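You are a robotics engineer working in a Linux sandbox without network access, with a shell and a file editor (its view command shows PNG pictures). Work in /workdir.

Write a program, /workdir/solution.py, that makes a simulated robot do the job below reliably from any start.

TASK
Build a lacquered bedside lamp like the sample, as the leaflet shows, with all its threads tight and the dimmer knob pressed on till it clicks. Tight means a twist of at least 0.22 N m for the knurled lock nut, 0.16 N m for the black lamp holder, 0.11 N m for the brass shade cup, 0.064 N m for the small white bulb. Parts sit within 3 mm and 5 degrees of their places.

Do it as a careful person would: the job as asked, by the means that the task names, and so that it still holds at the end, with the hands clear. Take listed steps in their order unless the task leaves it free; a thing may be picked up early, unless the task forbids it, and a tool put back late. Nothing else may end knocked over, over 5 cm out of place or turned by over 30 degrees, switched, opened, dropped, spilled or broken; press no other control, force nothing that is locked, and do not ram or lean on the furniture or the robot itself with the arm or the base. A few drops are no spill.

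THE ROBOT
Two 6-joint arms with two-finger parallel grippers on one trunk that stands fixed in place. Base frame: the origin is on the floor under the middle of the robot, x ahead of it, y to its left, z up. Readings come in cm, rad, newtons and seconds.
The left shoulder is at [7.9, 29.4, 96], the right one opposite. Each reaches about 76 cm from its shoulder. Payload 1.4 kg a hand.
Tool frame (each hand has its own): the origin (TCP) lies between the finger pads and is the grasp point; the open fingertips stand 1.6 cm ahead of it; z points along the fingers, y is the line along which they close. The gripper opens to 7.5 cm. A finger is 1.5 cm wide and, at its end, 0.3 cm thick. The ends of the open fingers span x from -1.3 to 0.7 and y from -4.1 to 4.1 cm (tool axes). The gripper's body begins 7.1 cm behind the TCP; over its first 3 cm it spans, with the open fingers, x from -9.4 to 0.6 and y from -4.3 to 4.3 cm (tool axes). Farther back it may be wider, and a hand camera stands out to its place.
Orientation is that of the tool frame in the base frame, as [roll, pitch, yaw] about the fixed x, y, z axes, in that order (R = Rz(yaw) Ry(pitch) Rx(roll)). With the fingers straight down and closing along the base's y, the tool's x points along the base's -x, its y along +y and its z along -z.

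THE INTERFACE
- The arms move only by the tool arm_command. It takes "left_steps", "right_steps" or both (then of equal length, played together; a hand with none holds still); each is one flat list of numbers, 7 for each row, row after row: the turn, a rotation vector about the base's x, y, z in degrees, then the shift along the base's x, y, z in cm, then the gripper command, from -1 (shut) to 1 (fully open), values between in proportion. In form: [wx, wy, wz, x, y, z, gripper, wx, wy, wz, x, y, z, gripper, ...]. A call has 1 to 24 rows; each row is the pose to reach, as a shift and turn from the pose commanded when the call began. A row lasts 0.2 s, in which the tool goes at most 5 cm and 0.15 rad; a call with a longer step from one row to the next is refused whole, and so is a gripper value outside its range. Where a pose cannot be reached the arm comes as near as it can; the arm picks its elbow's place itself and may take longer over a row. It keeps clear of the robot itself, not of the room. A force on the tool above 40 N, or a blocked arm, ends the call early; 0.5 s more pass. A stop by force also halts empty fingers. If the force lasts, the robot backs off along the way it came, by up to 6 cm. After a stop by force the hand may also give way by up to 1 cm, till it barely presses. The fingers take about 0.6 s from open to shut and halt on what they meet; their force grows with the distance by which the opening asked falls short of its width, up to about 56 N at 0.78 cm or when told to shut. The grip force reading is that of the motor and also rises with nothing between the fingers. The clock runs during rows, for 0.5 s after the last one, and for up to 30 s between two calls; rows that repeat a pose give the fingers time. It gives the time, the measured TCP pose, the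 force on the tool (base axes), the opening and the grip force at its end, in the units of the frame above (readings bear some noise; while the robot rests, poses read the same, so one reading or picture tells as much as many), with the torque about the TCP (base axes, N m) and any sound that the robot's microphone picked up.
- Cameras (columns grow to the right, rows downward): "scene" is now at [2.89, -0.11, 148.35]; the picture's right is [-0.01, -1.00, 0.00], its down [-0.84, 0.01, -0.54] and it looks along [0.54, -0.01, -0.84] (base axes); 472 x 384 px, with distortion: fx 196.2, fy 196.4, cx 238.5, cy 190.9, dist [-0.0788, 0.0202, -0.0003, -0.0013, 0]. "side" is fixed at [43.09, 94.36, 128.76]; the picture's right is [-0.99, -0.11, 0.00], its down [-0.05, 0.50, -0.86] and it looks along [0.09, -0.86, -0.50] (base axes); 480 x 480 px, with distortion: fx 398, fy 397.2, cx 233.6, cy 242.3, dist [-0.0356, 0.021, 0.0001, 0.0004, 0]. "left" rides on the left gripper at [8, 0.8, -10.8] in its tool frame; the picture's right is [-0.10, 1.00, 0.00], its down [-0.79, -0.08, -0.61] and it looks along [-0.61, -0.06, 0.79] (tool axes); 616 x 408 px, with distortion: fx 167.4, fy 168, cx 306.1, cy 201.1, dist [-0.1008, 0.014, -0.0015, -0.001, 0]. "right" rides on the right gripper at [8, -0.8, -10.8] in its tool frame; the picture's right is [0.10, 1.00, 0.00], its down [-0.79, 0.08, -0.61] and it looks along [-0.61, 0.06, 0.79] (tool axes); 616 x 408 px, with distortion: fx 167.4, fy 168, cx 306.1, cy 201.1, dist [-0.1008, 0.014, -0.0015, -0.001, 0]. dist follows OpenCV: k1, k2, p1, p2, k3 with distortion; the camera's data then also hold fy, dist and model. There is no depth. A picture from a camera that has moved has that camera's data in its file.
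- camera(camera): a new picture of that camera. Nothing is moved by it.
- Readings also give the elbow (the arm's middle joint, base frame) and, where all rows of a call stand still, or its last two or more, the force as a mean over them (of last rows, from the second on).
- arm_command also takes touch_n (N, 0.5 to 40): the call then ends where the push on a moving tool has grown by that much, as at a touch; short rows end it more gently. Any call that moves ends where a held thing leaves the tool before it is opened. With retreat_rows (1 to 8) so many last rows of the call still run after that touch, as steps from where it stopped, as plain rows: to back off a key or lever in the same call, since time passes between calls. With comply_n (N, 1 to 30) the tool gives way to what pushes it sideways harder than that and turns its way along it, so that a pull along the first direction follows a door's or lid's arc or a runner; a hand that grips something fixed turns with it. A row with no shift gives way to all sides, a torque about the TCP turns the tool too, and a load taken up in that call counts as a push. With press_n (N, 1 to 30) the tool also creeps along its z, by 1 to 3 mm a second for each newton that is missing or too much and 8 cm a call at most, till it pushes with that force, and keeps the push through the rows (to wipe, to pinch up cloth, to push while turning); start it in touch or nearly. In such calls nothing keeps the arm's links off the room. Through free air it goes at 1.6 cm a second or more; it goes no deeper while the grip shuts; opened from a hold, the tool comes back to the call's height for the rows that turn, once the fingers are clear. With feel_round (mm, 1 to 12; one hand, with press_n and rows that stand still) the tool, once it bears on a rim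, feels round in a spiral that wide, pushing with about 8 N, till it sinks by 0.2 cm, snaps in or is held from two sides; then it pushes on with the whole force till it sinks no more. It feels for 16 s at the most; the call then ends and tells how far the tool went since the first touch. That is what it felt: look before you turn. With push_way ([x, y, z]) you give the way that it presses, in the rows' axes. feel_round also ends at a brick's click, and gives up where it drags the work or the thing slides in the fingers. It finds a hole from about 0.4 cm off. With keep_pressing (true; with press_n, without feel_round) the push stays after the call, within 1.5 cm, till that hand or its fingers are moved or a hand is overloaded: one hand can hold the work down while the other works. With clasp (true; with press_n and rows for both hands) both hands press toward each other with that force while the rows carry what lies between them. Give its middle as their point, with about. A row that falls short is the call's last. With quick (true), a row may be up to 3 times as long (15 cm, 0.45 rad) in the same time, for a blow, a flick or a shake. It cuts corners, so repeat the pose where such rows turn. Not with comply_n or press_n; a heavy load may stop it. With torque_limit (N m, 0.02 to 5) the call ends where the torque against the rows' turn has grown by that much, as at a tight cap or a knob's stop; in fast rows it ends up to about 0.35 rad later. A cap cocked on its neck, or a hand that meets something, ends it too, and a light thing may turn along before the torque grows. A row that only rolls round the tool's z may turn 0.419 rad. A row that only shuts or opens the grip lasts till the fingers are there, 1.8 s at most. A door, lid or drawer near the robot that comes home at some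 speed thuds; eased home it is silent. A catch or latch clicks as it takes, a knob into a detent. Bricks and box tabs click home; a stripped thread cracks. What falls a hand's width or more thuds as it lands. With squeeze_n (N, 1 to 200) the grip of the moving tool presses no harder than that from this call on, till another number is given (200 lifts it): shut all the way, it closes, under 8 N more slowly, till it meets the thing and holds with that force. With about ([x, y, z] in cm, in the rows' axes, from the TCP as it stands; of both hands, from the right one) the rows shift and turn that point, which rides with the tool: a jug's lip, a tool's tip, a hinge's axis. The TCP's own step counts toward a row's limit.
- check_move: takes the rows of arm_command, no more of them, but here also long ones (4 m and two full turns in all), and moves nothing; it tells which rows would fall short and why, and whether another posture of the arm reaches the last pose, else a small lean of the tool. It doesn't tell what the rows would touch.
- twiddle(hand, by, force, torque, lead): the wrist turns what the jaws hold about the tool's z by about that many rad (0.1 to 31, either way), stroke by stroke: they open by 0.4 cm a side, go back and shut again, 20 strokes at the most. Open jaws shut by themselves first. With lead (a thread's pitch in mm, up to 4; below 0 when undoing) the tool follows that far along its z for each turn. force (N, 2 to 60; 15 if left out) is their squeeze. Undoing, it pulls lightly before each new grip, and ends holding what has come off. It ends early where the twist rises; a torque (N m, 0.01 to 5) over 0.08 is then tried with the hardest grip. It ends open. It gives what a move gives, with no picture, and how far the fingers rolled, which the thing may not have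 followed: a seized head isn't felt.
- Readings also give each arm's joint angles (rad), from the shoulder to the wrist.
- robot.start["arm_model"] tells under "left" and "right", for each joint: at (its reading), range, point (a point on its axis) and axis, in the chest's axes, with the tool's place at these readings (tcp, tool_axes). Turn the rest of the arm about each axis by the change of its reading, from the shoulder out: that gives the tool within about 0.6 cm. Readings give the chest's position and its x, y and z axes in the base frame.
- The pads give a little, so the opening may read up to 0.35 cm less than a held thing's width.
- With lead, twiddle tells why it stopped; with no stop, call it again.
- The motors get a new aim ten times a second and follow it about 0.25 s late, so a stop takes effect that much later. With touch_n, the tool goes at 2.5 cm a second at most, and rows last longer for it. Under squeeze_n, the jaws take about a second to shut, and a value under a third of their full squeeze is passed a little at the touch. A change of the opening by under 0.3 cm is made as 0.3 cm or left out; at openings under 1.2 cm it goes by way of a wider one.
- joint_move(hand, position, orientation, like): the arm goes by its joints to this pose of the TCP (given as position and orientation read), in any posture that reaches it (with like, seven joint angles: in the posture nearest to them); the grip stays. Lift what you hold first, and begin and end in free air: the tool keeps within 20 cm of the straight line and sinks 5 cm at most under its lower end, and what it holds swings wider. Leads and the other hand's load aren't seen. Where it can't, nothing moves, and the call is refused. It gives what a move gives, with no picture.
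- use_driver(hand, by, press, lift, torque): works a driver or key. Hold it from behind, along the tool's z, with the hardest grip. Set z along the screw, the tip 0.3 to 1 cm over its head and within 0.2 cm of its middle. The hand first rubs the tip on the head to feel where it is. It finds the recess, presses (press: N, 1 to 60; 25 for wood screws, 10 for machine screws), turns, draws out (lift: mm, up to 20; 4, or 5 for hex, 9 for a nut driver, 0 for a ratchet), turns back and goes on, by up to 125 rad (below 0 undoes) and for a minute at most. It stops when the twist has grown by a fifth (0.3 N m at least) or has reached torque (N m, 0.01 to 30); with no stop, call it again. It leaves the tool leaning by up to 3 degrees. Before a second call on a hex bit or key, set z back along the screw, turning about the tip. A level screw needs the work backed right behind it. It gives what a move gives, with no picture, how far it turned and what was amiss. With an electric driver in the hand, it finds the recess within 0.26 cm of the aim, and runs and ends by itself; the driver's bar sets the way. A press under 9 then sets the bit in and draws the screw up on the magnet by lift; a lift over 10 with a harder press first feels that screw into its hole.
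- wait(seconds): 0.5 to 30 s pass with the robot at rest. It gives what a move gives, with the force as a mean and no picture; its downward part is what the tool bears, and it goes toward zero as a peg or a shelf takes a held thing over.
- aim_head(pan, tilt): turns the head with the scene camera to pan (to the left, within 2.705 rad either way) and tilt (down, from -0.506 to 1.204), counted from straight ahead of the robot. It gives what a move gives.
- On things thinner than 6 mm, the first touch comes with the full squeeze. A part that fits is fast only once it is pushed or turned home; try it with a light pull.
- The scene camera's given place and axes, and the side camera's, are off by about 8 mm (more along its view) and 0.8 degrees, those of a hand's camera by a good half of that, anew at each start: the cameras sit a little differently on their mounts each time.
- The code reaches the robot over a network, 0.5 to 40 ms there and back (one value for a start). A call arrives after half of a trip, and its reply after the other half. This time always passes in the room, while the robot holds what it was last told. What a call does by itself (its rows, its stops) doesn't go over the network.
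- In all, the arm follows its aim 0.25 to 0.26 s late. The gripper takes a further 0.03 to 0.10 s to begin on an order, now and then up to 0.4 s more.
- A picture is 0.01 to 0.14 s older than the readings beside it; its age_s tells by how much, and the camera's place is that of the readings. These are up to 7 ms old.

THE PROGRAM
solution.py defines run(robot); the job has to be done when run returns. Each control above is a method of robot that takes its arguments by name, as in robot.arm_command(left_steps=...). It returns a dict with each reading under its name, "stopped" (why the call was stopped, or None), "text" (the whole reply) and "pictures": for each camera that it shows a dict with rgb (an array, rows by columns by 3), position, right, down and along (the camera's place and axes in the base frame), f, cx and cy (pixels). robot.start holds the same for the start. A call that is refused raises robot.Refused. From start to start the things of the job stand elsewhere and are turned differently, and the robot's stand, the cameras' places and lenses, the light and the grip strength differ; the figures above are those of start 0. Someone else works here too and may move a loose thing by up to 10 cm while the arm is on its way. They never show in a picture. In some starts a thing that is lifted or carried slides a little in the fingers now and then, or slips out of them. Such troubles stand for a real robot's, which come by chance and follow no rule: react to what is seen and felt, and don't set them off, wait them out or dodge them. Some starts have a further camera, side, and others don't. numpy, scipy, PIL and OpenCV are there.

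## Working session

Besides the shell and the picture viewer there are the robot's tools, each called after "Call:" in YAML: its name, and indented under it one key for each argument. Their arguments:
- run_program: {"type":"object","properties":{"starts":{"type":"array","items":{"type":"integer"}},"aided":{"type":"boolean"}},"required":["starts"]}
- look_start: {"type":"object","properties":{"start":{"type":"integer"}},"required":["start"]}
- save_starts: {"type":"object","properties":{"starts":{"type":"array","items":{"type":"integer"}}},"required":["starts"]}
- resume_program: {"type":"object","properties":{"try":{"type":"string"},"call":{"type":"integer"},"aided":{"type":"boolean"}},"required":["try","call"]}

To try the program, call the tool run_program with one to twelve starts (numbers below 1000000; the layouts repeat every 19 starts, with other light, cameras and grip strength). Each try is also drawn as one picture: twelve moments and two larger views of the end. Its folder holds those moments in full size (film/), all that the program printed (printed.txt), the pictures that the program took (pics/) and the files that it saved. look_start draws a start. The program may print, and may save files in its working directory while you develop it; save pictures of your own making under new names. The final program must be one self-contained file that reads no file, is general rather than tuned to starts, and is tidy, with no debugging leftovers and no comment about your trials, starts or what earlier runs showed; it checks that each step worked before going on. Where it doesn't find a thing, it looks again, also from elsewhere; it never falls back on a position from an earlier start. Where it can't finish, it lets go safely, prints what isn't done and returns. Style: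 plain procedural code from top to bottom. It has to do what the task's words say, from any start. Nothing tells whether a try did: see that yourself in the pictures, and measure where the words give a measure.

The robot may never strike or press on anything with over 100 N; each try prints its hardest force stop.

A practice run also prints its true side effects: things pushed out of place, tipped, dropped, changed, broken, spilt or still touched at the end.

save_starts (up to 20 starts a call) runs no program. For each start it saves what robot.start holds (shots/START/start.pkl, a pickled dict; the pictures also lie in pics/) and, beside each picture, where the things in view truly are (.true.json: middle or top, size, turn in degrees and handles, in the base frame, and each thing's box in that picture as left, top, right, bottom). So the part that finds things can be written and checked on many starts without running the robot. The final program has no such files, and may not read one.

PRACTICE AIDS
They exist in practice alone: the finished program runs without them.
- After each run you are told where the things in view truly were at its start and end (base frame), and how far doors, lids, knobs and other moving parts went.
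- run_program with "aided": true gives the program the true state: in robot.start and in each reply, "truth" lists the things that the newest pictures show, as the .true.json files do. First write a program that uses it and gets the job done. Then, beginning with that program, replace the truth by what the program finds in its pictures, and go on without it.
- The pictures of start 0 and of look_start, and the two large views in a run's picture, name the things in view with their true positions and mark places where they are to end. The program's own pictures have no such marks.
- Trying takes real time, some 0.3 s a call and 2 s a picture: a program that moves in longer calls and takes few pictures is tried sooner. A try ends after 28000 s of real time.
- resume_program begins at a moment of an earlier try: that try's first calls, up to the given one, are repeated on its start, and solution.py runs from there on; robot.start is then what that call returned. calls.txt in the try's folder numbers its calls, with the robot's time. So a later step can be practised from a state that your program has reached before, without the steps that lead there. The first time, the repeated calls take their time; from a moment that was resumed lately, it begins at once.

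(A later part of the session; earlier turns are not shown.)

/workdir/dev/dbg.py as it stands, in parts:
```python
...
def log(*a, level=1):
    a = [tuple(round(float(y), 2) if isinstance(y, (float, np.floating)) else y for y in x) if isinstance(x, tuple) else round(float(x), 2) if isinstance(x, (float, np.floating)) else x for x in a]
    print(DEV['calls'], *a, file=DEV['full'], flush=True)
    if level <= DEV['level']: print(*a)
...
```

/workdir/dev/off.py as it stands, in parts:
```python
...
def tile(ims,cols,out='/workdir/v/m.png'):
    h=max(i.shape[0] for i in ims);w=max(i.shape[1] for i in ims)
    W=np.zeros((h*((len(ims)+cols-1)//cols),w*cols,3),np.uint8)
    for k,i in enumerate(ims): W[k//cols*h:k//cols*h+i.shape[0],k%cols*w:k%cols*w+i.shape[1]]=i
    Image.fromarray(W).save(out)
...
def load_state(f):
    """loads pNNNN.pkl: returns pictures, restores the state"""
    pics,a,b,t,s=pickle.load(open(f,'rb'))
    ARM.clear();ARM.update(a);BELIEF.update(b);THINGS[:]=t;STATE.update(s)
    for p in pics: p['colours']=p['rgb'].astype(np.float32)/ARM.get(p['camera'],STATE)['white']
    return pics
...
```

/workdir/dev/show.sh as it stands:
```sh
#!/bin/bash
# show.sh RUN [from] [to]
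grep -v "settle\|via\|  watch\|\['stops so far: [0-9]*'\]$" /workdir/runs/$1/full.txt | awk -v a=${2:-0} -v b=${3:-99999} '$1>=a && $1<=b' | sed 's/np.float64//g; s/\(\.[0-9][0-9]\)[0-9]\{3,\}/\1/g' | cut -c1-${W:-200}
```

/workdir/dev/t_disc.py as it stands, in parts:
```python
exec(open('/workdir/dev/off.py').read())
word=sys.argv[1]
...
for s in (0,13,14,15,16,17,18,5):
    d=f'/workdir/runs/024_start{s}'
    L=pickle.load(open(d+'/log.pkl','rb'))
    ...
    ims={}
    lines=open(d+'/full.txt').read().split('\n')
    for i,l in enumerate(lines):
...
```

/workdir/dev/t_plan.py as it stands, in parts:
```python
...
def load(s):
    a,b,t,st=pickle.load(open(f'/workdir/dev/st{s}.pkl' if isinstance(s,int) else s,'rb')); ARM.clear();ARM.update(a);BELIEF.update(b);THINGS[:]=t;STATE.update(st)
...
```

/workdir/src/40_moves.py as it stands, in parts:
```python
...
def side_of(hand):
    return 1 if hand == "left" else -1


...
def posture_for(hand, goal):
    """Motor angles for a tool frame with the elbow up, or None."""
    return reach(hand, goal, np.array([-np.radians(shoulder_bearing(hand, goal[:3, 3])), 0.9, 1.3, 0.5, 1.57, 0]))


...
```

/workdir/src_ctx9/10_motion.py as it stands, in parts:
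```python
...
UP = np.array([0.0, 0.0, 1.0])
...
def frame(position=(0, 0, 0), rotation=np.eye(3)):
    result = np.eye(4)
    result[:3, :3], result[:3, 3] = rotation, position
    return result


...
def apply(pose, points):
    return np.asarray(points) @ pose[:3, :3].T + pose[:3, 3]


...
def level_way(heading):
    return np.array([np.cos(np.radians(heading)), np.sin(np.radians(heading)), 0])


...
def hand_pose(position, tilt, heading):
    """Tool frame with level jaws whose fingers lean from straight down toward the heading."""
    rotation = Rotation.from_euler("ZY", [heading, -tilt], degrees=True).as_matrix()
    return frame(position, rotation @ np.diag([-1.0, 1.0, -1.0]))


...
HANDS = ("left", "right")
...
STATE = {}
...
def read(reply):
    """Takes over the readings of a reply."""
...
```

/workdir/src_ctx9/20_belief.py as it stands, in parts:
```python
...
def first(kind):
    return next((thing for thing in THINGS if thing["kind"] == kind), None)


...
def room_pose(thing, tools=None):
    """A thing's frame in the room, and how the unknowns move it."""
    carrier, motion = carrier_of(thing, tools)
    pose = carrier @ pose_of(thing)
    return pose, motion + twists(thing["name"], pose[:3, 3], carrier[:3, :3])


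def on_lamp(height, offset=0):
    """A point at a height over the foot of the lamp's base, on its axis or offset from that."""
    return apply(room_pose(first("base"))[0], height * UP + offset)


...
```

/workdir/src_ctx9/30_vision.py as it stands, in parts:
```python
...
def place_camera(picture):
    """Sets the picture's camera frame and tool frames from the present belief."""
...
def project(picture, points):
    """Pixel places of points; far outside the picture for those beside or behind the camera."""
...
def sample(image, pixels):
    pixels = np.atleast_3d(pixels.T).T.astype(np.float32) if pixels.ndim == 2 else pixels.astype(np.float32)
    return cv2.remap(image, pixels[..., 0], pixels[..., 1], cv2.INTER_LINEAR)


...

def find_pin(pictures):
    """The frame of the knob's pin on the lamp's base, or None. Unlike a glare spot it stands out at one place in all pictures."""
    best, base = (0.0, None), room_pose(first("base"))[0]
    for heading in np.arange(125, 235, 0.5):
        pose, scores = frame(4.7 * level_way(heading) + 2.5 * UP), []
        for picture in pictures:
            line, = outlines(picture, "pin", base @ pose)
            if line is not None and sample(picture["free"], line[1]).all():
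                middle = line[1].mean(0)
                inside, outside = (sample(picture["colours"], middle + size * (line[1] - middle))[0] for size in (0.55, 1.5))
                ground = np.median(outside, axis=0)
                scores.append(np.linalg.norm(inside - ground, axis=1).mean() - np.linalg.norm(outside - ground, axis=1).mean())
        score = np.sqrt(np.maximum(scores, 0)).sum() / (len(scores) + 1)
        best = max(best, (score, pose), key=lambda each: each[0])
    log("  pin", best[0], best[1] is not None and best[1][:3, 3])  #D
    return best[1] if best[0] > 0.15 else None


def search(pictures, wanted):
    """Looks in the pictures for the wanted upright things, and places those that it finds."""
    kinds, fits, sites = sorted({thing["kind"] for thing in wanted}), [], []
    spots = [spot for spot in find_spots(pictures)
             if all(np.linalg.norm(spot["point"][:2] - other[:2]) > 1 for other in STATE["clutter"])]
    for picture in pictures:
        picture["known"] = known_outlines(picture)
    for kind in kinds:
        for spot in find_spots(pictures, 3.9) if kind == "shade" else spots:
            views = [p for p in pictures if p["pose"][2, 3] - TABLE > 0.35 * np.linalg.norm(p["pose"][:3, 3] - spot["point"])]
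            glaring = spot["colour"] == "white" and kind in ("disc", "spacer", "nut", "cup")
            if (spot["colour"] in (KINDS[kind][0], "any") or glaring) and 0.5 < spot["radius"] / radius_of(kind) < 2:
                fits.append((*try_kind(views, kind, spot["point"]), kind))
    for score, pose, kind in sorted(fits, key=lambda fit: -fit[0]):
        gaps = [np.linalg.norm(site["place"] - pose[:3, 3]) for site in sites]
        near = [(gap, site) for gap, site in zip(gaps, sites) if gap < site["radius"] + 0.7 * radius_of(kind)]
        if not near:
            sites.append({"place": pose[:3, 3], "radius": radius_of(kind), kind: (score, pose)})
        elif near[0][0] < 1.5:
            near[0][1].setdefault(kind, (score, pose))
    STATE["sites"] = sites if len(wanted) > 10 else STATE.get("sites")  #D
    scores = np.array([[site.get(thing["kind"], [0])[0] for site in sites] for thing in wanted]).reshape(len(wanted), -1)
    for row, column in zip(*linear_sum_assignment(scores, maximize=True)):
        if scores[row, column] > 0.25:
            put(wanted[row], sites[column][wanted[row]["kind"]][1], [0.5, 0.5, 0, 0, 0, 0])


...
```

View /workdir/v/m.png

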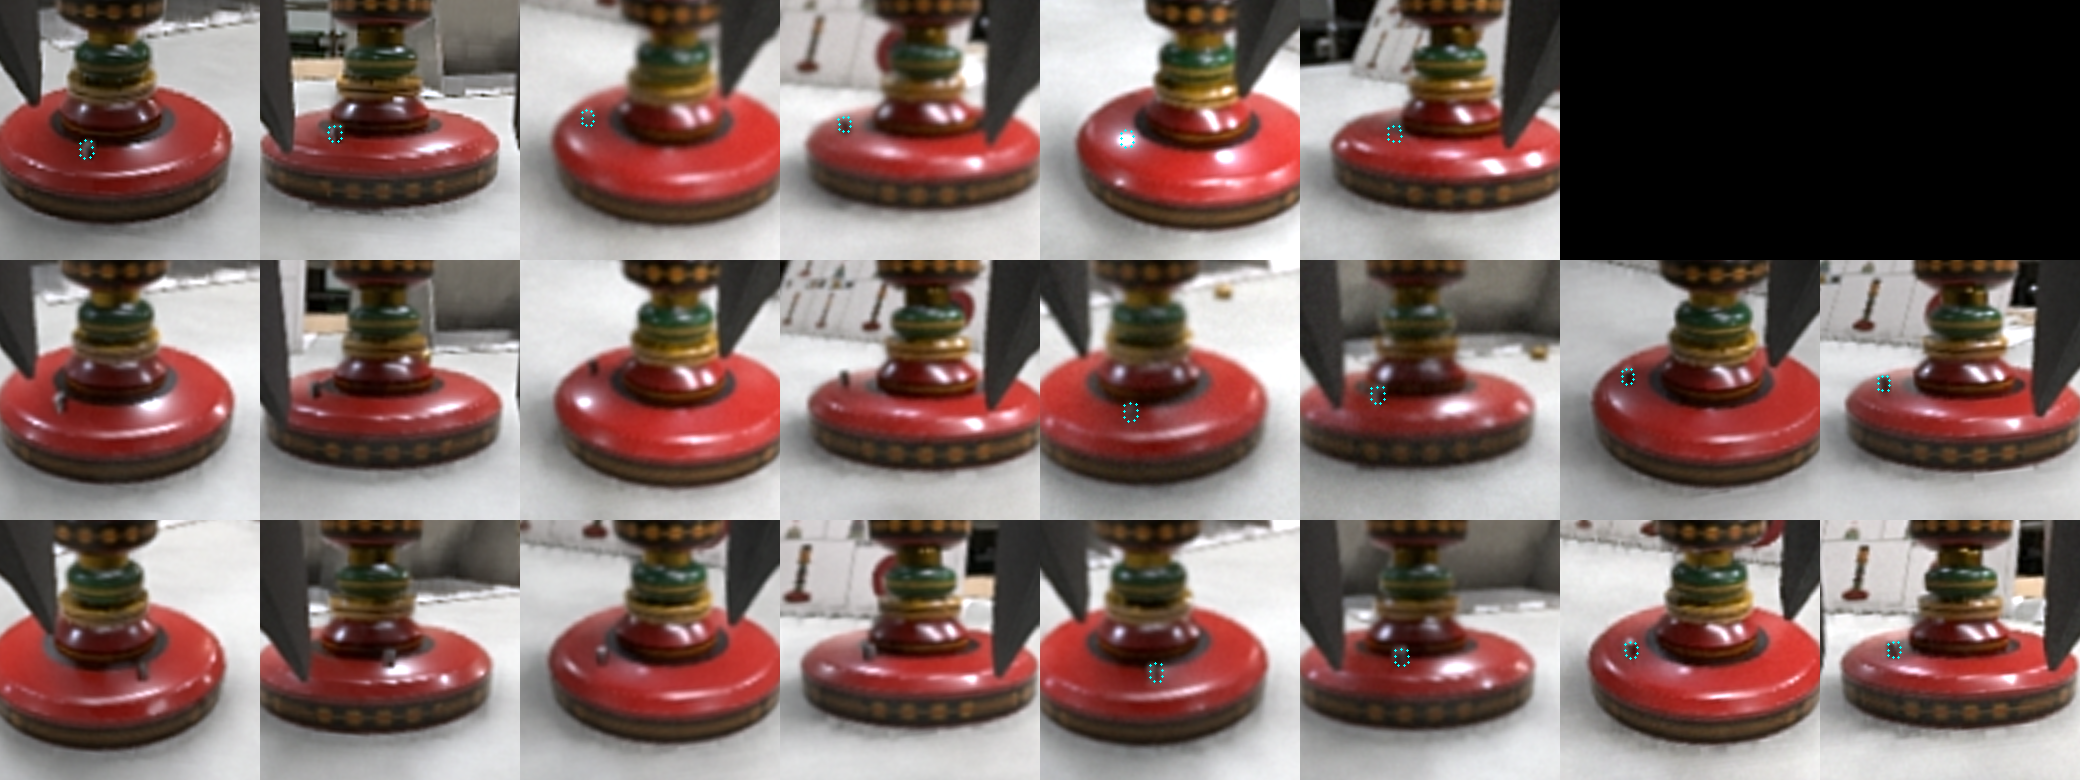

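```bash
cd /workdir && cat > dev/t_pin2.py <<'E'
exec(open('/workdir/dev/off.py').read())
import matplotlib; matplotlib.use('Agg')
import matplotlib.pyplot as plt
sets=[]
for s in (13,14,15,16,17,5):
    d=f'/workdir/runs/024_start{s}'
    for l in [l for l in open(d+'/full.txt') if l.split()[1]=='pin'][:2]:
        sets.append((s,d+f'/p{int(l.split()[0]):04d}.pkl'))
fig,ax=plt.subplots(len(sets),3,figsize=(20,2*len(sets)))
H=np.arange(60,300,0.5)
for i,(s,f) in enumerate(sets):
    pics=load_state(f); base=room_pose(first('base'))[0]
    ims=[]
    for p in pics:
        place_camera(p)
        P=apply(base,np.array([[4.7*level_way(h)+z*UP for h in H] for z in (2.7,2.85,3.0)]))
        c=sample(p['colours'],project(p,P)).mean(0); ok=sample(p['free'],project(p,P)).all(0)
        ax[i,0].plot(H,np.where(ok,c[:,0],np.nan)); ax[i,1].plot(H,np.where(ok,c[:,0]-c[:,1],np.nan))
        P=apply(base,np.array([[r*level_way(h)+2.8*UP for h in H] for r in np.arange(3.5,6,0.1)]))
        ims.append((sample(p['colours'],project(p,P))*0.9).clip(0,1))
    ax[i,2].imshow(np.vstack(ims),extent=(60,300,0,50),aspect='auto'); ax[i,0].set_ylabel(str(s))
plt.tight_layout(); plt.savefig('/workdir/v/m.png',dpi=90)
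E
python3 dev/t_pin2.py
```

```text
Traceback (most recent call last):
  File "/workdir/dev/t_pin2.py", line 2, in <module>
    import matplotlib; matplotlib.use('Agg')
    ^^^^^^^^^^^^^^^^^
ModuleNotFoundError: No module named 'matplotlib'
```

View /workdir/v/m.png

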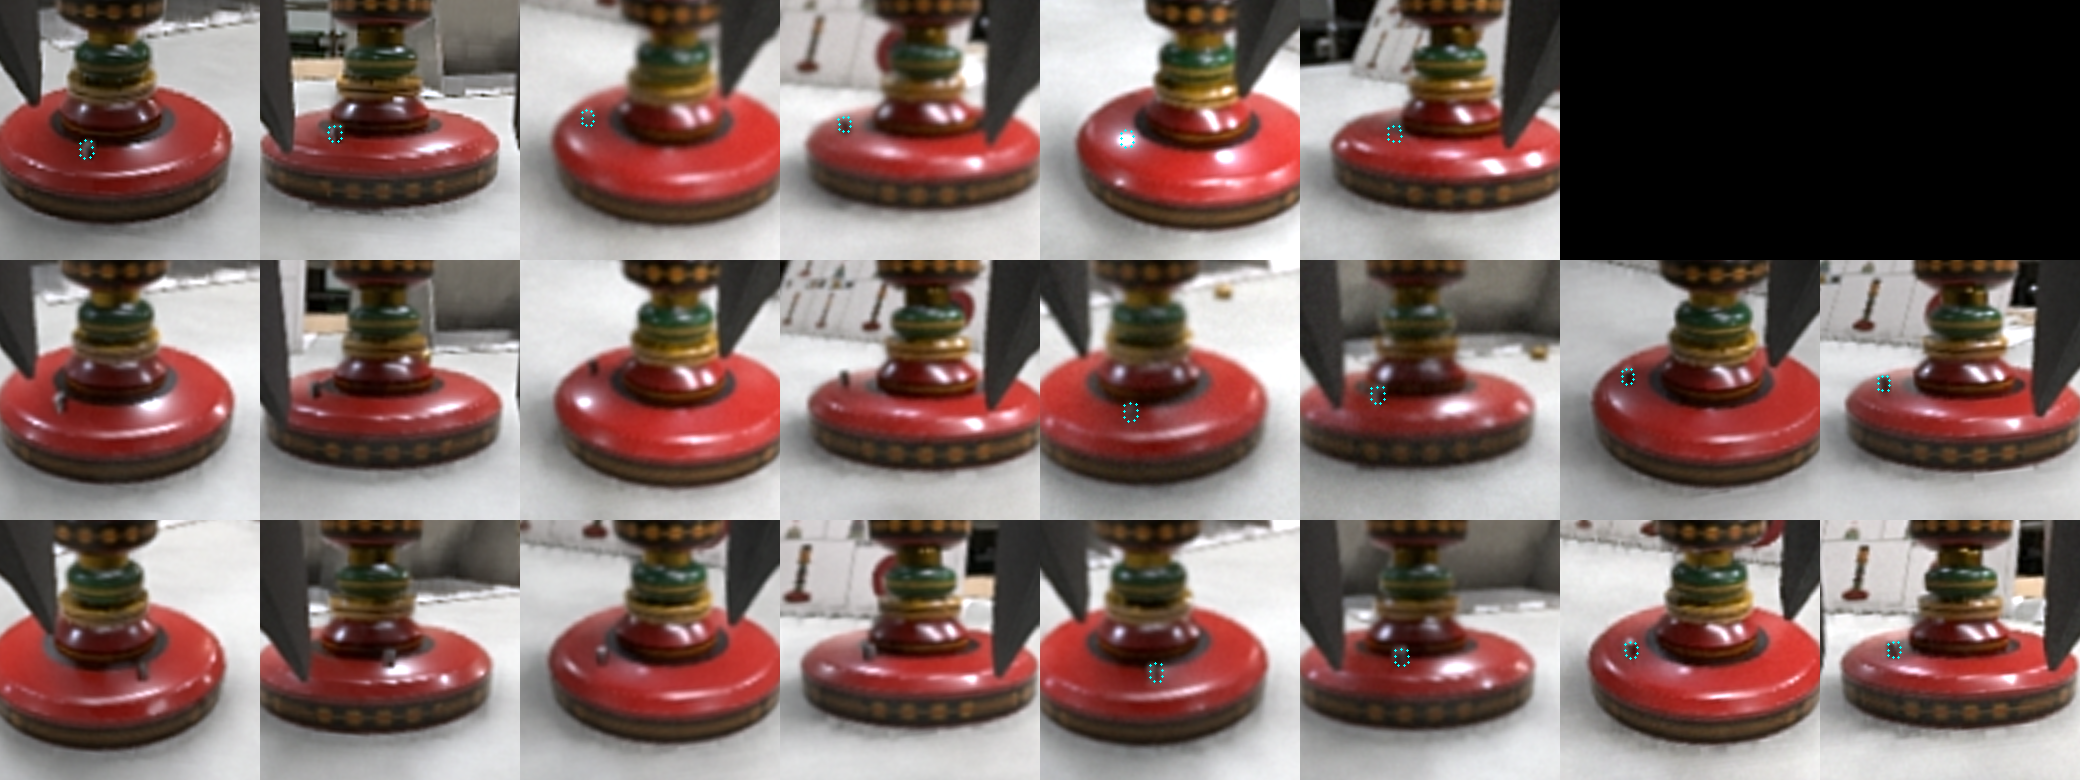

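```bash
cd /workdir && cat > dev/t_pin2.py <<'E'
exec(open('/workdir/dev/off.py').read())
sets=[]
for s in (13,14,15,16,17,5):
    d=f'/workdir/runs/024_start{s}'
    for l in [l for l in open(d+'/full.txt') if l.split()[1]=='pin'][:2]:
        sets.append((s,d+f'/p{int(l.split()[0]):04d}.pkl'))
H=np.arange(60,300,0.5); out=[]
C=[(255,0,0),(0,160,0),(0,0,255),(200,0,200)]
for i,(s,f) in enumerate(sets):
    pics=load_state(f); base=room_pose(first('base'))[0]
    ims=[]; A=np.full((130,480,3),255,np.uint8); B=A.copy()
    for h in range(60,300,30):
        for M in (A,B): cv2.line(M,((h-60)*2,0),((h-60)*2,130),(220,220,220)); cv2.putText(M,str(h),((h-60)*2,128),0,0.3,(0,0,0))
    for k,p in enumerate(pics):
        place_camera(p)
        P=apply(base,np.array([[4.7*level_way(h)+z*UP for h in H] for z in (2.7,2.85,3.0)]))
        c=sample(p['colours'],project(p,P)).mean(0); ok=sample(p['free'],project(p,P)).all(0)
        for M,y in ((A,c[:,0]),(B,c[:,0]-c[:,1])):
            for x in np.flatnonzero(ok): cv2.circle(M,(int(x),int(120-100*y[x])),1,C[k],-1)
        P=apply(base,np.array([[r*level_way(h)+2.8*UP for h in H] for r in np.arange(3.2,6.3,0.1)]))
        ims.append((sample(p['colours'],project(p,P))*220).clip(0,255).astype(np.uint8))
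    cv2.putText(A,str(s),(5,15),0,0.5,(0,0,0))
    out+=[A,B,np.vstack(ims)]
tile(out,3)
E
python3 dev/t_pin2.py
```

```text
(no output)
```

View /workdir/v/m.png

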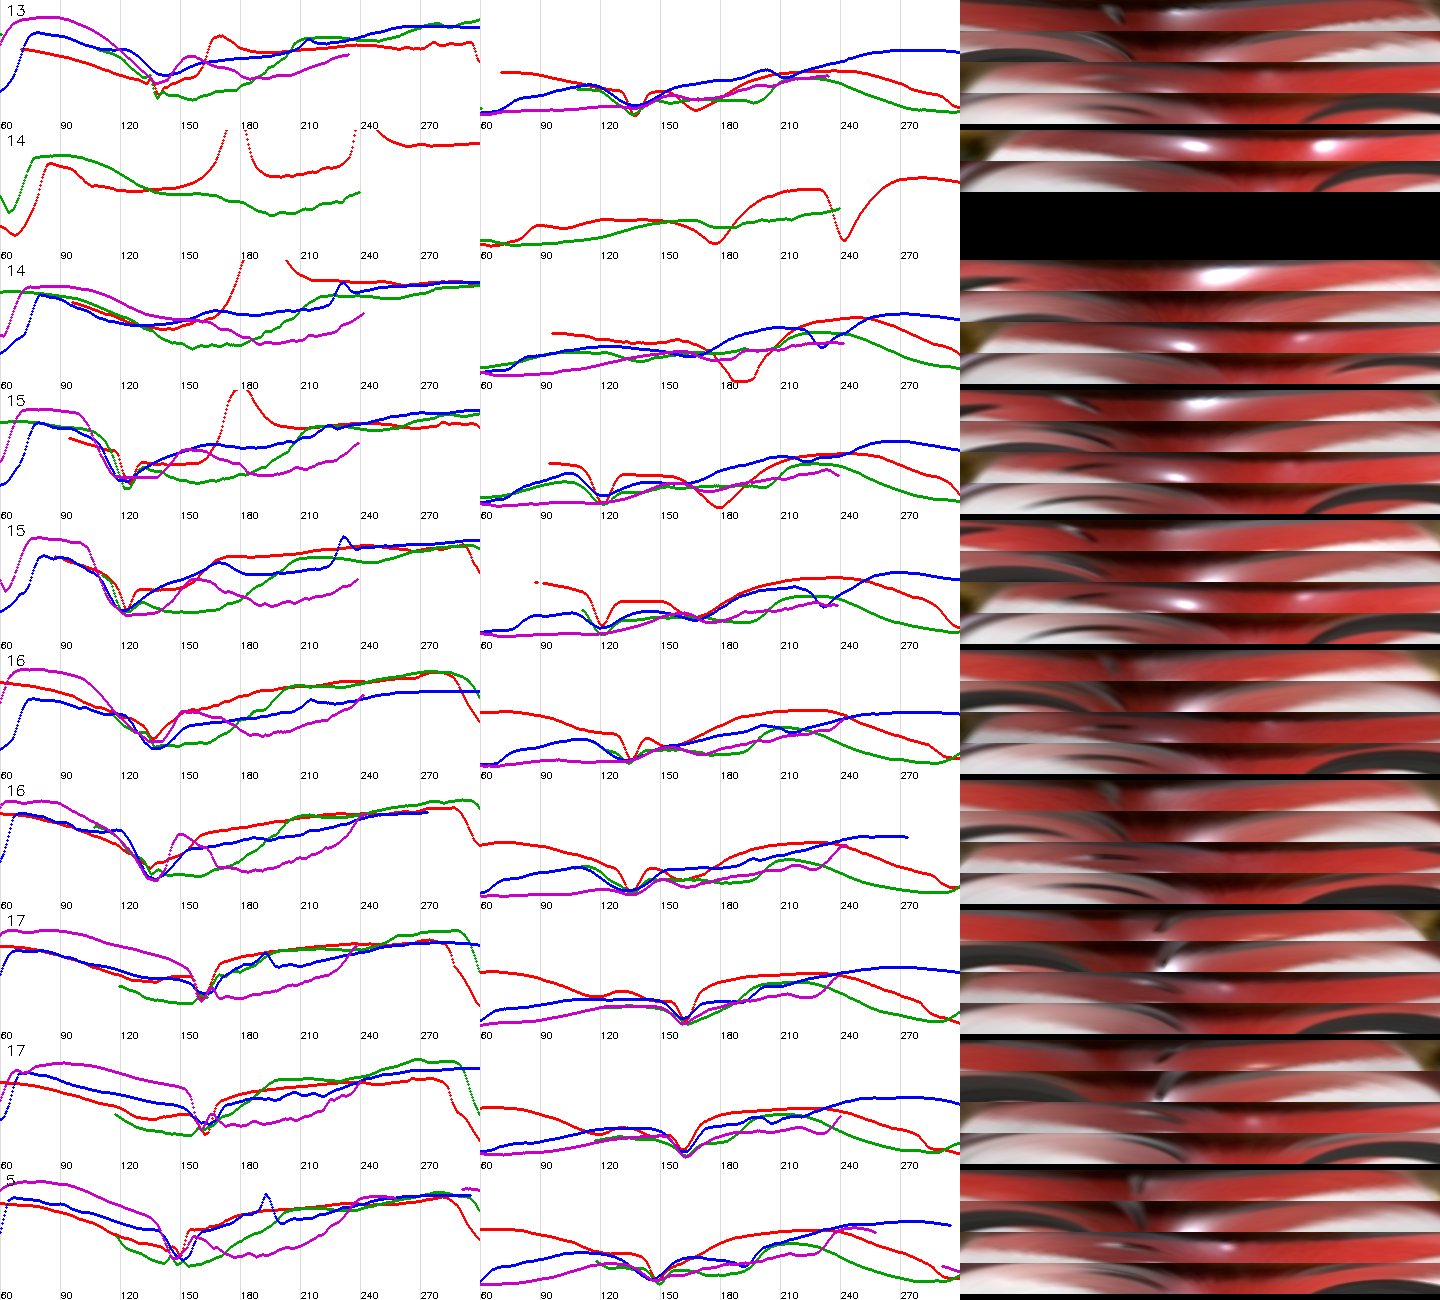

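```bash
cd /workdir && cat > dev/t_spin.py <<'E'
import pickle,sys,glob,numpy as np
for d in sys.argv[1:]:
    L=pickle.load(open(f'/workdir/runs/{d}/log.pkl','rb'))
    cks={int(l.split()[0]):l.split()[3] for l in open(f'/workdir/runs/{d}/full.txt') if '== checkpoint' in l}
    last=None;tot=0;out=[];pos=None
    for c,name,kw,rep,cmd in L:
        T=rep.get('truth')
        if T:
            T=T['things'] if isinstance(T,dict) else T
            x=[t for t in T if 'cone' in t['name'] and 'sample' not in t['name']]
            if x:
                y=x[0]['yaw']; pos=x[0]['centre'][:2]
                if last is not None: tot+=(y-last+180)%360-180
                last=y
        if c in cks and cks[c] in('neck','nut','holder','cup','bulb','shade','crown','knob'):
            out.append(f"{cks[c]} {tot:.0f} {pos}"); tot=0
        elif c in cks: tot=0
    print(d,*out,sep=' | ')
E
python3 dev/t_spin.py 024_start{0,5,13,14,15,16,17,18}; cat dev/turns.py | head -30
```

```text
024_start0 | neck 0 [54.9, 5.0] | nut -29 [55.1, 6.1] | holder -4 [55.2, 5.6]
024_start5 | neck 0 [55.0, -5.0] | nut -5 [54.9, -5.0] | holder -1 [54.8, -5.1] | cup -14 [54.7, -5.2] | bulb -12 [54.4, -4.6] | shade 0 [54.4, -4.6] | crown 0 [54.4, -4.6]
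024_start13 | neck 0 [55.0, 0.0] | nut -2 [54.9, 0.1] | holder -1 [54.9, 0.1] | cup -31 [54.3, 3.0] | bulb -9 [53.8, 3.9] | shade 0 [53.8, 3.9] | crown 0 [53.8, 3.9] | knob 0 [53.8, 3.9]
024_start14 | neck 0 [45.0, 5.1] | nut -3 [45.0, 5.3] | holder -1 [45.0, 5.3] | cup -130 [46.3, 12.9] | bulb -9 [45.8, 13.7] | shade 0 [45.8, 13.7] | crown 0 [45.8, 13.7]
024_start15 | neck 0 [55.0, 10.0] | nut -15 [54.1, 9.5] | holder -12 [53.1, 8.6] | cup -19 [52.0, 10.0] | bulb -12 [51.5, 10.5] | shade 0 [51.5, 10.5] | crown 0 [51.5, 10.5]
024_start16 | neck 0 [50.0, 0.0] | nut -4 [49.8, 0.2] | holder -4 [49.9, -0.2] | cup -24 [48.8, 1.2] | bulb -13 [48.7, 0.8] | shade 0 [48.7, 0.8] | crown 0 [48.7, 0.8]
024_start17 | neck 0 [50.0, -9.9] | nut -3 [49.9, -9.8] | holder 0 [49.9, -9.8] | cup -10 [49.5, -8.9] | bulb -5 [49.4, -8.4] | shade 0 [49.4, -8.4] | crown 0 [49.4, -8.3] | knob 0 [49.4, -8.3]
024_start18 | neck 0 [49.9, 5.0] | nut -4 [49.8, 5.2] | holder -1 [49.8, 5.2] | cup -55 [50.6, 10.0] | bulb -9 [50.1, 10.9] | shade 0 [50.1, 10.9]
import re, sys, glob, numpy as np
for d in sorted(sum([glob.glob(f'/workdir/runs/{r}_start*') for r in sys.argv[1:]], [])):
    print(d.split('/')[-1])
    cur=None; out=[]
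    for l in open(d+'/full.txt'):
        m=re.search(r'\[\(\[([-\d.]+), ([-\d.]+), ([-\d.]+)\], ([-\d.]+), (\d+)\)\]', l)
        w=l.split()
        if len(w)>2 and w[1]=='pick' and w[2] in ('nut','holder','cup','bulb'):
            if out: print('  ',cur,' '.join(out))
            cur=w[2]; out=[]; last=None; tot=0
        if m and len(w)>1 and w[1] in ('rest','pulled','stroke','window','tight') and cur:
            x,y,z,yaw,tilt=map(float,m.groups())
            if last is None: xy=np.array([x,y])
            else: tot+=(last-yaw+20)%360-20
            last=yaw
            out.append(f"{w[1][0]}{tot:.0f}"+(f"({np.linalg.norm(xy-[x,y]):.1f})" if np.linalg.norm(xy-[x,y])>0.25 else '')+(f"@{z}" if w[1] in('rest','tight') else ''))
    if out: print('  ',cur,' '.join(out))
```

```bash
cd /workdir && python3 - <<'E'
s=open('src/30_vision.py').read()
a=s.index('def find_pin(pictures):'); b=s.index('def search(pictures, wanted):')
s=s[:a]+'''def find_pin(pictures):
    """The frame of the knob's pin on the lamp's base, or None. It is less red than the base beside it, and not as bright as glare."""
    headings = np.arange(80, 280, 0.5)
    points = np.array([[on_lamp(height, 4.7 * level_way(heading)) for heading in headings] for height in (2.7, 2.85, 3.0)])
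    scores = np.zeros(len(headings) - 40)
    for picture in pictures:
        pixels = project(picture, points)
        colours, free = sample(picture["colours"], pixels).mean(0), sample(picture["free"], pixels).all(0)
        red, green, _ = ((colours[:-40] + colours[40:]) / 2 - colours[20:-20]).T
        scores += np.clip(np.minimum(red - green, red + 0.1), -0.03, 0.15) * (free[:-40] & free[40:])
    weights = np.maximum(scores - 0.7 * scores.max(), 0) * (np.abs(np.arange(len(scores)) - scores.argmax()) < 16)
    STATE["pin scores"] = scores  #D
    log("  pin", scores.max(), len(pictures), headings[20:-20] @ weights / (weights.sum() + 1e-9))  #D
    return frame(4.7 * level_way(headings[20:-20] @ weights / weights.sum()) + 2.5 * UP) if scores.max() > 0.16 else None


'''+s[b:]
open('src/30_vision.py','w').write(s)
E
cat > dev/t_pin3.py <<'E'
exec(open('/workdir/dev/off.py').read())
ims=[]
for d in sys.argv[1:]:
    d='/workdir/runs/'+d
    for l in [l for l in open(d+'/full.txt') if l.split()[1]=='pin']:
        f=d+f'/p{int(l.split()[0]):04d}.pkl'
        if not __import__('os').path.exists(f): continue
        pics=load_state(f)
        for p in pics: place_camera(p)
        print(d[-10:],end='')
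        pose=find_pin(pics); sc=STATE['pin scores']; k=sc.argmax(); rest=sc.copy(); rest[max(0,k-25):k+25]=0
        print('      second',rest.max().round(2),90+rest.argmax()/2)
E
python3 dev/t_pin3.py 024_start{13,14,15,16,17,5} | paste - -
```

```text
24_start13  pin 0.4022805094718933 4 137.96441836911453	      second 0.05 163.0
24_start14  pin 0.08330370485782623 2 184.37381250391044	      second 0.08 248.5
24_start14  pin 0.0651349276304245 4 177.88515147218052	      second 0.05 236.0
24_start14  pin 0.14678780734539032 4 213.54917022190594	      second 0.05 269.5
24_start14  pin 0.08483142405748367 3 212.01569764339771	      second 0.06 141.0
24_start14  pin 0.08552432060241699 2 176.02461066362457	      second 0.07 189.0
24_start14  pin 0.09435553848743439 4 182.16481401647408	      second 0.07 211.5
24_start14  pin 0.1184413954615593 3 212.41008406181317	      second 0.07 269.0
24_start14  pin 0.05228263884782791 3 216.67716457579218	      second 0.04 176.0
24_start15  pin 0.42076700925827026 4 121.42524543647778	      second 0.1 172.0
24_start15  pin 0.41878674924373627 4 122.51899610091505	      second 0.13 174.5
24_start15  pin 0.37898223102092743 4 120.63508889535422	      second 0.1 229.5
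24_start15  pin 0.30516277253627777 4 122.66619877627916	      second 0.13 190.0
24_start15  pin 0.3850831240415573 4 120.80568493042725	      second 0.06 187.0
24_start15  pin 0.3806944042444229 4 122.87471910779814	      second 0.1 194.0
24_start15  pin 0.42067205905914307 4 121.81143683105304	      second 0.08 184.0
24_start15  pin 0.36618325859308243 4 123.5227882049895	      second 0.11 165.5
24_start16  pin 0.37910836189985275 4 134.96165489187894	      second 0.07 192.0
24_start16  pin 0.4301110804080963 4 135.48731836434604	      second 0.09 165.5
24_start16  pin 0.3866366595029831 4 134.58951679518086	      second 0.09 180.0
24_start16  pin 0.4682350605726242 4 135.28318573254745	      second 0.06 198.5
24_start16  pin 0.48159828782081604 4 135.7174672699794	      second 0.07 174.0
24_start16  pin 0.46218565106391907 4 135.48879310947987	      second 0.12 164.0
24_start17  pin 0.5200304985046387 4 162.20749692134098	      second 0.05 227.5
24_start17  pin 0.5761881321668625 4 162.35770409753317	      second 0.06 228.5
024_start5  pin 0.46344777196645737 4 147.83421145039088	      second 0.1 196.5
```

```bash
cd /workdir && sed -i 's/if scores.max() > 0.16 else None/if scores.max() > 0.17 else None/' src/30_vision.py && for s in 13 15 17 5; do echo == $s; grep -A1 " tight \| free " runs/024_start$s/full.txt | grep -v "^--\|lamp\|stops so" | cut -c1-330; done
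```

```text
== 13
537    free [0.12 0.13 0.1  0.08 0.12 0.1  0.08 0.11 0.08]
539     follow base 17 0.58 0.59 [0.   0.   1.   0.01 0.03 0.  ]
572    tight nut 10 2222.9 27.9 1.3 [0.18 0.19 0.29 0.25 0.3  0.33 0.22 0.51 0.22 0.48 0.2  0.46 0.35] [([54.9, 0.1, 92.1], 17.0, 0)]
576     follow base 17 0.59 0.57 [-0.    0.    1.   -0.    0.03  0.  ]
694    free [0.12 0.14 0.1  0.11 0.08 0.14 0.15 0.11 0.12]
696     follow base 17 0.6 0.6 [-0.    0.    1.   -0.01  0.03  0.  ]
715    tight holder 11 1089.2 45.2 6.2 [0.03 0.02 0.03 0.12 0.16 0.2  0.26 0.24 0.29 0.25 0.29 0.27 0.3  0.27 0.3  0.29] [([54.9, 0.1, 94.5], -49.0, 0)]
719     follow base 17 0.6 0.6 [-0.   -0.    1.   -0.01  0.02  0.  ]
833    free [0.08 0.1  0.1  0.05 0.08 0.15 0.13 0.17 0.16]
835     follow base 17 0.61 0.61 [-0.    0.    1.   -0.    0.02  0.  ]
840    tight cup 12 1214.3 8.3 0.3 [0.34 0.25] [([54.3, 2.9, 94.7], 155.0, 0)]
844     follow base 17 0.61 0.61 [-0.    0.    1.    0.    0.02  0.  ]
1062    free [0.12 0.13 0.09 0.05 0.07 0.12 0.13 0.15 0.13]
1064     follow base 17 0.63 0.62 [-0.    0.    1.   -0.01  0.02  0.  ]
1069    tight bulb 13 1106.3 8.3 0.3 [0.25 0.25] [([53.8, 3.8, 97.6], -111.0, 0)]
1073     follow base 17 0.63 0.63 [ 0.    0.    1.   -0.01  0.02  0.  ]
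== 15
537    free [0.11 0.08 0.09 0.11 0.07 0.08 0.09 0.08 0.12]
539     follow base 17 0.63 0.63 [ 0.   -0.    1.    0.01  0.02  0.  ]
569    tight nut 10 2181.8 57.8 4.9 [0.08 0.07 0.11 0.09 0.1  0.12 0.12 0.19 0.24 0.25 0.3  0.32 0.33 0.26 0.25 0.44 0.22 0.55 0.22 0.45 0.33 0.46 0.24 0.5  0.32 0.41 0.41] [([54.1, 9.5, 92.1], -42.0, 0)]
573     follow base 17 0.62 0.62 [ 0.   -0.    1.   -0.    0.03  0.  ]
678    free [0.11 0.13 0.13 0.11 0.06 0.12 0.06 0.07 0.12]
680     follow base 17 0.63 0.63 [0. 0. 1. 0. 0. 0.]
698    tight holder 11 1083.3 39.3 5.3 [-0.    0.04  0.09  0.18  0.19  0.2   0.24  0.21  0.24  0.26  0.24  0.27  0.27  0.28  0.3 ] [([53.1, 8.7, 94.5], -26.0, 0)]
702     follow base 17 0.6 0.6 [ 0. -0.  1. -0. -0. -0.]
845    free [0.13 0.09 0.11 0.05 0.11 0.1  0.12 0.07 0.12]
847     follow base 17 0.62 0.62 [-0.  0.  1.  0. -0.  0.]
853    tight cup 12 1114.3 16.3 0.3 [0.01 0.3  0.25] [([52.1, 10.1, 94.7], -12.0, 0)]
857     follow base 17 0.62 0.62 [ 0.   -0.    1.    0.    0.01  0.  ]
1012    free [0.1  0.09 0.09 0.04 0.06 0.14 0.15 0.13 0.17]
1014     follow base 17 0.62 0.63 [-0. -0.  1.  0. -0.  0.]
1019    tight bulb 13 1106.3 8.3 0.3 [0.34 0.35] [([51.5, 10.6, 97.6], -165.0, 0)]
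1023     follow base 17 0.61 0.61 [-0.   -0.    1.    0.   -0.01 -0.  ]
== 17
605    free [0.15 0.1  0.11 0.05 0.08 0.1  0.1  0.15 0.15]
607     follow base 17 0.63 0.63 [-0. -0.  1. -0.  0.  0.]
629    tight nut 10 2153.1 29.1 7.5 [0.21 0.28 0.22 0.34 0.14 0.41 0.15 0.29 0.32 0.44 0.32 0.39 0.3  0.37 0.32 0.37 0.28 0.38 0.36] [([49.9, -9.9, 92.1], 0.0, 0)]
633     follow base 17 0.62 0.62 [-0.   -0.    1.   -0.01  0.01  0.  ]
741    free [0.13 0.1  0.11 0.09 0.09 0.1  0.11 0.12 0.15]
743     follow base 17 0.61 0.61 [-0.    0.    1.   -0.01  0.01  0.  ]
764    tight holder 11 1113.3 69.3 6.3 [ 0.03  0.04  0.04 -0.    0.04  0.05  0.1   0.15  0.17  0.15  0.23  0.25  0.25  0.24  0.28  0.26  0.3   0.29] [([49.9, -9.9, 94.5], -75.0, 0)]
768     follow base 17 0.62 0.62 [-0.   -0.    1.   -0.    0.01  0.  ]
890    free [0.05 0.1  0.07 0.1  0.08 0.13 0.14 0.14 0.13]
892     follow base 17 0.63 0.63 [ 0.   -0.    1.   -0.    0.01  0.  ]
897    tight cup 12 1412.3 8.3 0.3 [0.35 0.36] [([49.5, -9.0, 94.7], -126.0, 0)]
901     follow base 17 0.64 0.64 [ 0.    0.    1.   -0.01  0.   -0.  ]
1008    free [0.09 0.1  0.12 0.09 0.07 0.1  0.14 0.17 0.15]
1010     follow base 17 0.62 0.62 [ 0. -0.  1. -0.  0. -0.]
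1015    tight bulb 13 1106.3 8.3 0.3 [0.29 0.24] [([49.4, -8.4, 97.6], -173.0, 0)]
1019     follow base 17 0.6 0.61 [-0.  0.  1. -0.  0. -0.]
== 5
624    free [0.1  0.13 0.07 0.07 0.13 0.08 0.1  0.14 0.13]
626     follow base 17 0.63 0.63 [ 0.    0.    1.   -0.   -0.01 -0.  ]
650    tight nut 10 2179.1 55.1 0.3 [0.04 0.07 0.05 0.15 0.15 0.21 0.24 0.4  0.09 0.44 0.22 0.48 0.19 0.53 0.28 0.57 0.26 0.44 0.22 0.54 0.43] [([55.0, -5.1, 92.1], 120.0, 0)]
654     follow base 17 0.61 0.61 [ 0.   -0.    1.   -0.01 -0.   -0.  ]
766    free [0.12 0.09 0.09 0.07 0.08 0.1  0.09 0.14 0.14]
768     follow base 17 0.62 0.61 [ 0.    0.    1.   -0.   -0.02 -0.  ]
792    tight holder 11 1111.9 67.9 6.9 [0.02 0.11 0.05 0.05 0.05 0.05 0.05 0.11 0.15 0.17 0.18 0.24 0.25 0.29 0.27 0.25 0.28 0.26 0.27 0.3  0.29] [([54.9, -5.1, 94.5], -59.0, 0)]
796     follow base 17 0.61 0.61 [-0.   -0.    1.   -0.01 -0.02 -0.  ]
906    free [0.05 0.12 0.13 0.07 0.08 0.08 0.1  0.12 0.14]
908     follow base 17 0.6 0.6 [ 0.    0.    1.    0.   -0.02  0.  ]
916    tight cup 12 1109.3 11.3 3.3 [0.18 0.18 0.19 0.3  0.27] [([54.7, -5.2, 94.7], -179.0, 0)]
920     follow base 17 0.6 0.6 [ 0.   -0.    1.    0.   -0.03  0.  ]
1090    free [0.12 0.07 0.05 0.08 0.07 0.06 0.13 0.12 0.11]
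1092     follow base 17 0.62 0.62 [ 0. -0.  1. -0. -0.  0.]
1097    tight bulb 13 1106.3 8.3 0.3 [0.33 0.32] [([54.4, -4.6, 97.6], -122.0, 0)]
1101     follow base 17 0.63 0.63 [ 0.   -0.    1.    0.   -0.01  0.  ]
```

```bash
cd /workdir && grep -h "out of reach" runs/024_start*/full.txt | cut -c1-420 | head -20; W=260 dev/show.sh 024_start5 1373 1396
```

```text
904    >> 904 arm_command ["right hand out of reach, approached as far as the arm can: row 1 (row 1: the arm can't take that pose from this posture; short by 0.0 cm and 0.07 rad)"]
345    >> 345 arm_command ["right hand out of reach, approached as far as the arm can: row 18 (row 18: the arm would meet the robot's body; short by 0.4 cm and 0.0 rad)"]
347    >> 347 arm_command ["right hand out of reach, approached as far as the arm can: row 2 (row 2: the arm would meet the robot's body; short by 0.7 cm and 0.0 rad)"]
380    >> 380 arm_command ["right hand out of reach, approached as far as the arm can: row 13 (row 13: the arm would meet the robot's body; short by 0.4 cm and 0.0 rad)"]
384    >> 384 arm_command ["right hand out of reach, approached as far as the arm can: row 3 (row 3: the arm would meet the robot's body; short by 1.0 cm and 0.0 rad)"]
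417    >> 417 arm_command ["right hand out of reach, approached as far as the arm can: row 13 (row 13: the arm would meet the robot's body; short by 0.5 cm and 0.0 rad)"]
420    >> 420 arm_command ["right hand out of reach, approached as far as the arm can: row 3 (row 3: the arm would meet the robot's body; short by 0.6 cm and 0.0 rad)"]
450    >> 450 arm_command ["right hand out of reach, approached as far as the arm can: row 12 (row 12: the arm would meet the robot's body; short by 0.4 cm and 0.0 rad)"]
453    >> 453 arm_command ["right hand out of reach, approached as far as the arm can: row 3 (row 3: the arm would meet the robot's body; short by 1.0 cm and 0.0 rad)"]
483    >> 483 arm_command ["right hand out of reach, approached as far as the arm can: row 13 (row 13: the arm would meet the robot's body; short by 0.7 cm and 0.017 rad)"]
486    >> 486 arm_command ["right hand out of reach, approached as far as the arm can: row 3 (row 3: the arm would meet the robot's body; short by 1.0 cm and 0.017 rad)"]
518    >> 518 arm_command ["right hand out of reach, approached as far as the arm can: row 15 (row 15: the arm would meet the robot's body; short by 0.4 cm and 0.0 rad)"]
522    >> 522 arm_command ["right hand out of reach, approached as far as the arm can: row 3 (row 3: the arm would meet the robot's body; short by 0.7 cm and 0.0 rad)"]
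554    >> 554 arm_command ["right hand out of reach, approached as far as the arm can: row 13 (row 13: the arm would meet the robot's body; short by 0.7 cm and 0.017 rad)"]
557    >> 557 arm_command ["right hand out of reach, approached as far as the arm can: row 3 (row 3: the arm would meet the robot's body; short by 0.6 cm and 0.017 rad)"]
1784    >> 1784 arm_command ["right hand out of reach, approached as far as the arm can: row 6 (row 6: the arm would meet the robot's body; short by 2.0 cm and 0.07 rad)"]
1787    >> 1787 arm_command ["right hand out of reach, approached as far as the arm can: row 3 (row 3: the arm would meet the robot's body; short by 1.1 cm and 0.0 rad)"]
1935    >> 1935 arm_command ["right hand out of reach, approached as far as the arm can: row 6 (row 6: the arm would meet the robot's body; short by 2.2 cm and 0.07 rad)"]
1939    >> 1939 arm_command ["right hand out of reach, approached as far as the arm can: row 3 (row 3: the arm would meet the robot's body; short by 1.1 cm and 0.0 rad)"]
1978    >> 1978 arm_command ["right hand out of reach, approached as far as the arm can: row 7 (row 7: the arm would meet the robot's body; short by 1.5 cm and 0.087 rad)"]
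1373   pin 0.19 [-4.07  2.35  2.5 ]
1373   pick knob 16 right 50 -12.0 3.7 0.3 [ 54.52 -35.2   74.  ] [-0. -0.  1.]
1375     follow knob 16 0.53 0.53 [-0.   -0.    1.   -0.01  0.    0.  ]
1375   hover (0.75, 36) 0.53 0.0 [-0.06 -0.05] 1.0
1377     follow knob 16 0.46 0.45 [ 0.   -0.    1.    0.08 -0.03 -0.  ]
1377   low (0.6, 36) [-0.04 -0.07]
1381   gripped 1.89 37.3 [1.17 0.   1.73] [-0.77  0.   -0.64]
1383   lifted (0.51, 24) 1.89 [ 0.02  0.01  0.02  0.    0.   -0.  ]
1388    >> 1388 arm_command ['left hand out of reach, approached as far as the arm can: row 9 (row 9: the arm would meet the other arm; short by 0.9 cm and 0.0 rad)']
1389 TROUBLE knob 16 2279.1 the left arm fell short of its place
1390    >> 1390 arm_command ['right hand out of reach, approached as far as the arm can: row 1 (row 1: the arm would meet the other arm; short by 0.7 cm and 0.0 rad)']
1390 TROUBLE knob 16 2279.9 the right arm fell short of its place
1392    >> 1392 arm_command ['right hand out of reach, approached as far as the arm can: row 2 (row 2: the arm would meet the other arm; short by 1.8 cm and 0.017 rad)']
1392 TROUBLE knob 16 2281.8 the right arm fell short of its place
1394    >> 1394 arm_command ['right hand out of reach, approached as far as the arm can: row 2 (row 2: the arm would meet the other arm; short by 1.6 cm and 0.017 rad)']
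1394 TROUBLE knob 16 2283.7 the right arm fell short of its place
1396    >> 1396 arm_command ['right hand out of reach, approached as far as the arm can: row 2 (row 2: the arm would meet the other arm; short by 1.8 cm and 0.017 rad)']
1396 TROUBLE knob 16 2285.7 the right arm fell short of its place
```

```bash
cd /workdir && grep -l "can't take that pose" runs/024_start*/full.txt; W=230 dev/show.sh 024_start0 880 912; grep -h TROUBLE runs/024_start*/full.txt | awk '{$1="";$4="";$5="";print}' | sort | uniq -c | sort -rn
```

```text
runs/024_start0/full.txt
881     follow base 17 0.64 0.64 [ 0.   -0.    1.    0.01  0.01  0.  ]
881     lamp (0.95, 31) [55.19  4.9 ] [-0.04 -0.03  0.09]
885    stroke 1435.3 774 [55.19  4.9 ] 5.59 0.19 [-5.6 -9.3  0.4] [([55.2, 5.5, 94.9], -54.0, 0)]
887     follow base 17 0.64 0.64 [-0.   -0.    1.    0.    0.01  0.  ]
887     lamp (0.94, 31) [55.2   4.89] [-0.06 -0.02  0.06]
891    stroke 1447.8 882 [55.2   4.89] 5.58 0.24 [-6.6 -8.7  1. ] [([55.2, 5.5, 94.8], -160.0, 0)]
893     follow base 17 0.62 0.62 [0.   0.   1.   0.01 0.01 0.  ]
893     lamp (0.92, 31) [55.2   4.87] [-0.07 -0.04  0.07]
897    stroke 1460.3 990 [55.2   4.87] 5.64 0.19 [-5.9 -8.6 -1. ] [([55.2, 5.5, 94.7], 94.0, 0)]
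899     follow base 17 0.63 0.64 [0.   0.   1.   0.   0.01 0.  ]
899     lamp (0.94, 31) [55.2   4.87] [-0.07 -0.07  0.07]
903    stroke 1472.8 1098 [55.2   4.87] 5.63 0.5 [-7.  -9.9  0.8] [([54.7, 7.0, 94.7], -11.0, 0)]
904    >> 904 arm_command ["right hand out of reach, approached as far as the arm can: row 1 (row 1: the arm can't take that pose from this posture; short by 0.0 cm and 0.07 rad)"]
905 TROUBLE cup 12 1475.4 the right arm fell short of its place
     13  TROUBLE crown   the crown is not to be seen on the lamp
     12  TROUBLE knob   the right arm fell short of its place
      9  TROUBLE knob   the knob's pin is not to be seen
      9  TROUBLE crown   the crown sits crooked
      7  TROUBLE nut   the right arm fell short of its place
      5  TROUBLE knob   the left arm finds no clear way
      5  TROUBLE knob   no hand can take the knob
      3  TROUBLE cup   the right arm cannot reach its place
      3  TROUBLE cup   the fingers did not shut on the cup
      3  TROUBLE crown   the crown does not go into its place
      2  TROUBLE knob   the left arm fell short of its place
      2  TROUBLE cup   the left arm cannot reach its place
      1  TROUBLE vase   the vase is not where it was
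      1  TROUBLE nut   stopped in row 7 (right hand): the held thing left the tool; the commanded pose is now the measured one
      1  TROUBLE nut   stopped in row 10 (right hand): the held thing left the tool; the commanded pose is now the measured one
      1  TROUBLE cup   the right arm fell short of its place
      1  TROUBLE cup   stopped in row 19 (left hand): the held thing left the tool; the commanded pose is now the measured one
      1  TROUBLE cup   stopped in row 18 (left hand): the held thing left the tool; the commanded pose is now the measured one
      1  TROUBLE crown   the right arm cannot reach along its way
      1  TROUBLE blue   480.2 the blue bead is not where it was
```

```bash
cd /workdir && W=250 dev/show.sh 024_start0 903 9999 | grep -v "follow\|lamp (" | head -60
```

```text
903    stroke 1472.8 1098 [55.2   4.87] 5.63 0.5 [-7.  -9.9  0.8] [([54.7, 7.0, 94.7], -11.0, 0)]
904    >> 904 arm_command ["right hand out of reach, approached as far as the arm can: row 1 (row 1: the arm can't take that pose from this posture; short by 0.0 cm and 0.07 rad)"]
905 TROUBLE cup 12 1475.4 the right arm fell short of its place
938   gone base 17 0.16
950   pulled 0.07 [([54.7, 7.0, 94.7], -11.0, 0)]
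958    >> 958 arm_command ['stopped in row 19 (left hand): the held thing left the tool; the commanded pose is now the measured one']
960 TROUBLE cup 12 1578.7 stopped in row 19 (left hand): the held thing left the tool; the commanded pose is now the measured one
994   gone base 17 0.11
1006   pulled 0.09 [([54.9, 9.4, 94.7], -58.0, 0)]
1015    stroke 1677.5 1314 [55.08  8.75] 5.59 0.45 [-3.5  0.7 -0.3] [([57.9, 10.8, 94.8], -115.0, 1)]
1017   MOVED base 17 0.0 0.57 [3.25 1.57 0.  ] [0. 0. 1.]
1019   width 0.0
1019 TROUBLE cup 12 1688.6 the fingers did not shut on the cup
1054   fallen cup 12 0.0 False
1054 TROUBLE cup 12 1748.8 the left arm cannot reach its place
1085 TROUBLE cup 12 1803.8 the right arm cannot reach its place
1116 TROUBLE cup 12 1856.1 the left arm cannot reach its place
1147 TROUBLE cup 12 1906.6 the right arm cannot reach its place
1178 TROUBLE cup 12 1959.2 the right arm cannot reach its place
1180 end 1964.9 real 4231
```

```bash
cd /workdir && ls runs/024_start0/p09* runs/024_start0/p1* && python3 - <<'E'
exec(open('/workdir/dev/off.py').read())
for n in ('0938','0994','1054','1085'):
    try: pics=load_state(f'runs/024_start0/p{n}.pkl')
    except Exception as e: print(e); continue
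    print(n,on_lamp(0),room_pose(first('sample'))[0][:3,3],first('cup')['on'])
    for hand in HANDS:
        heading=-75*side_of(hand)
        print(hand,posture_for(hand, hand_pose(on_lamp(21) - 24 * level_way(heading), 15, heading)))
E
```

```text
runs/024_start0/p0938.pkl
runs/024_start0/p0941.pkl
runs/024_start0/p0944.pkl
runs/024_start0/p0955.pkl
runs/024_start0/p0994.pkl
runs/024_start0/p0997.pkl
runs/024_start0/p1000.pkl
runs/024_start0/p1011.pkl
runs/024_start0/p1017.pkl
runs/024_start0/p1054.pkl
runs/024_start0/p1085.pkl
runs/024_start0/p1116.pkl
runs/024_start0/p1147.pkl
runs/024_start0/p1178.pkl
0938 [54.696  6.416 74.   ] [ 68.961 -41.671  74.   ] base
left [-0.002  0.65   1.064  1.414  1.328 -1.287]
right [ 0.301  0.66   1.037  1.281  1.311 -1.047]
0994 [54.995  8.792 74.   ] [ 68.977 -41.679  74.   ] base
left [-0.055  0.673  1.026  1.443  1.325 -1.343]
right [ 0.35   0.711  0.951  1.303  1.317 -0.998]
1054 [58.286 10.367 74.   ] [ 68.95 -41.67  74.  ] table
left None
right None
1085 [58.296 10.351 74.   ] [ 68.981 -41.692  74.   ] base
left None
right None
```

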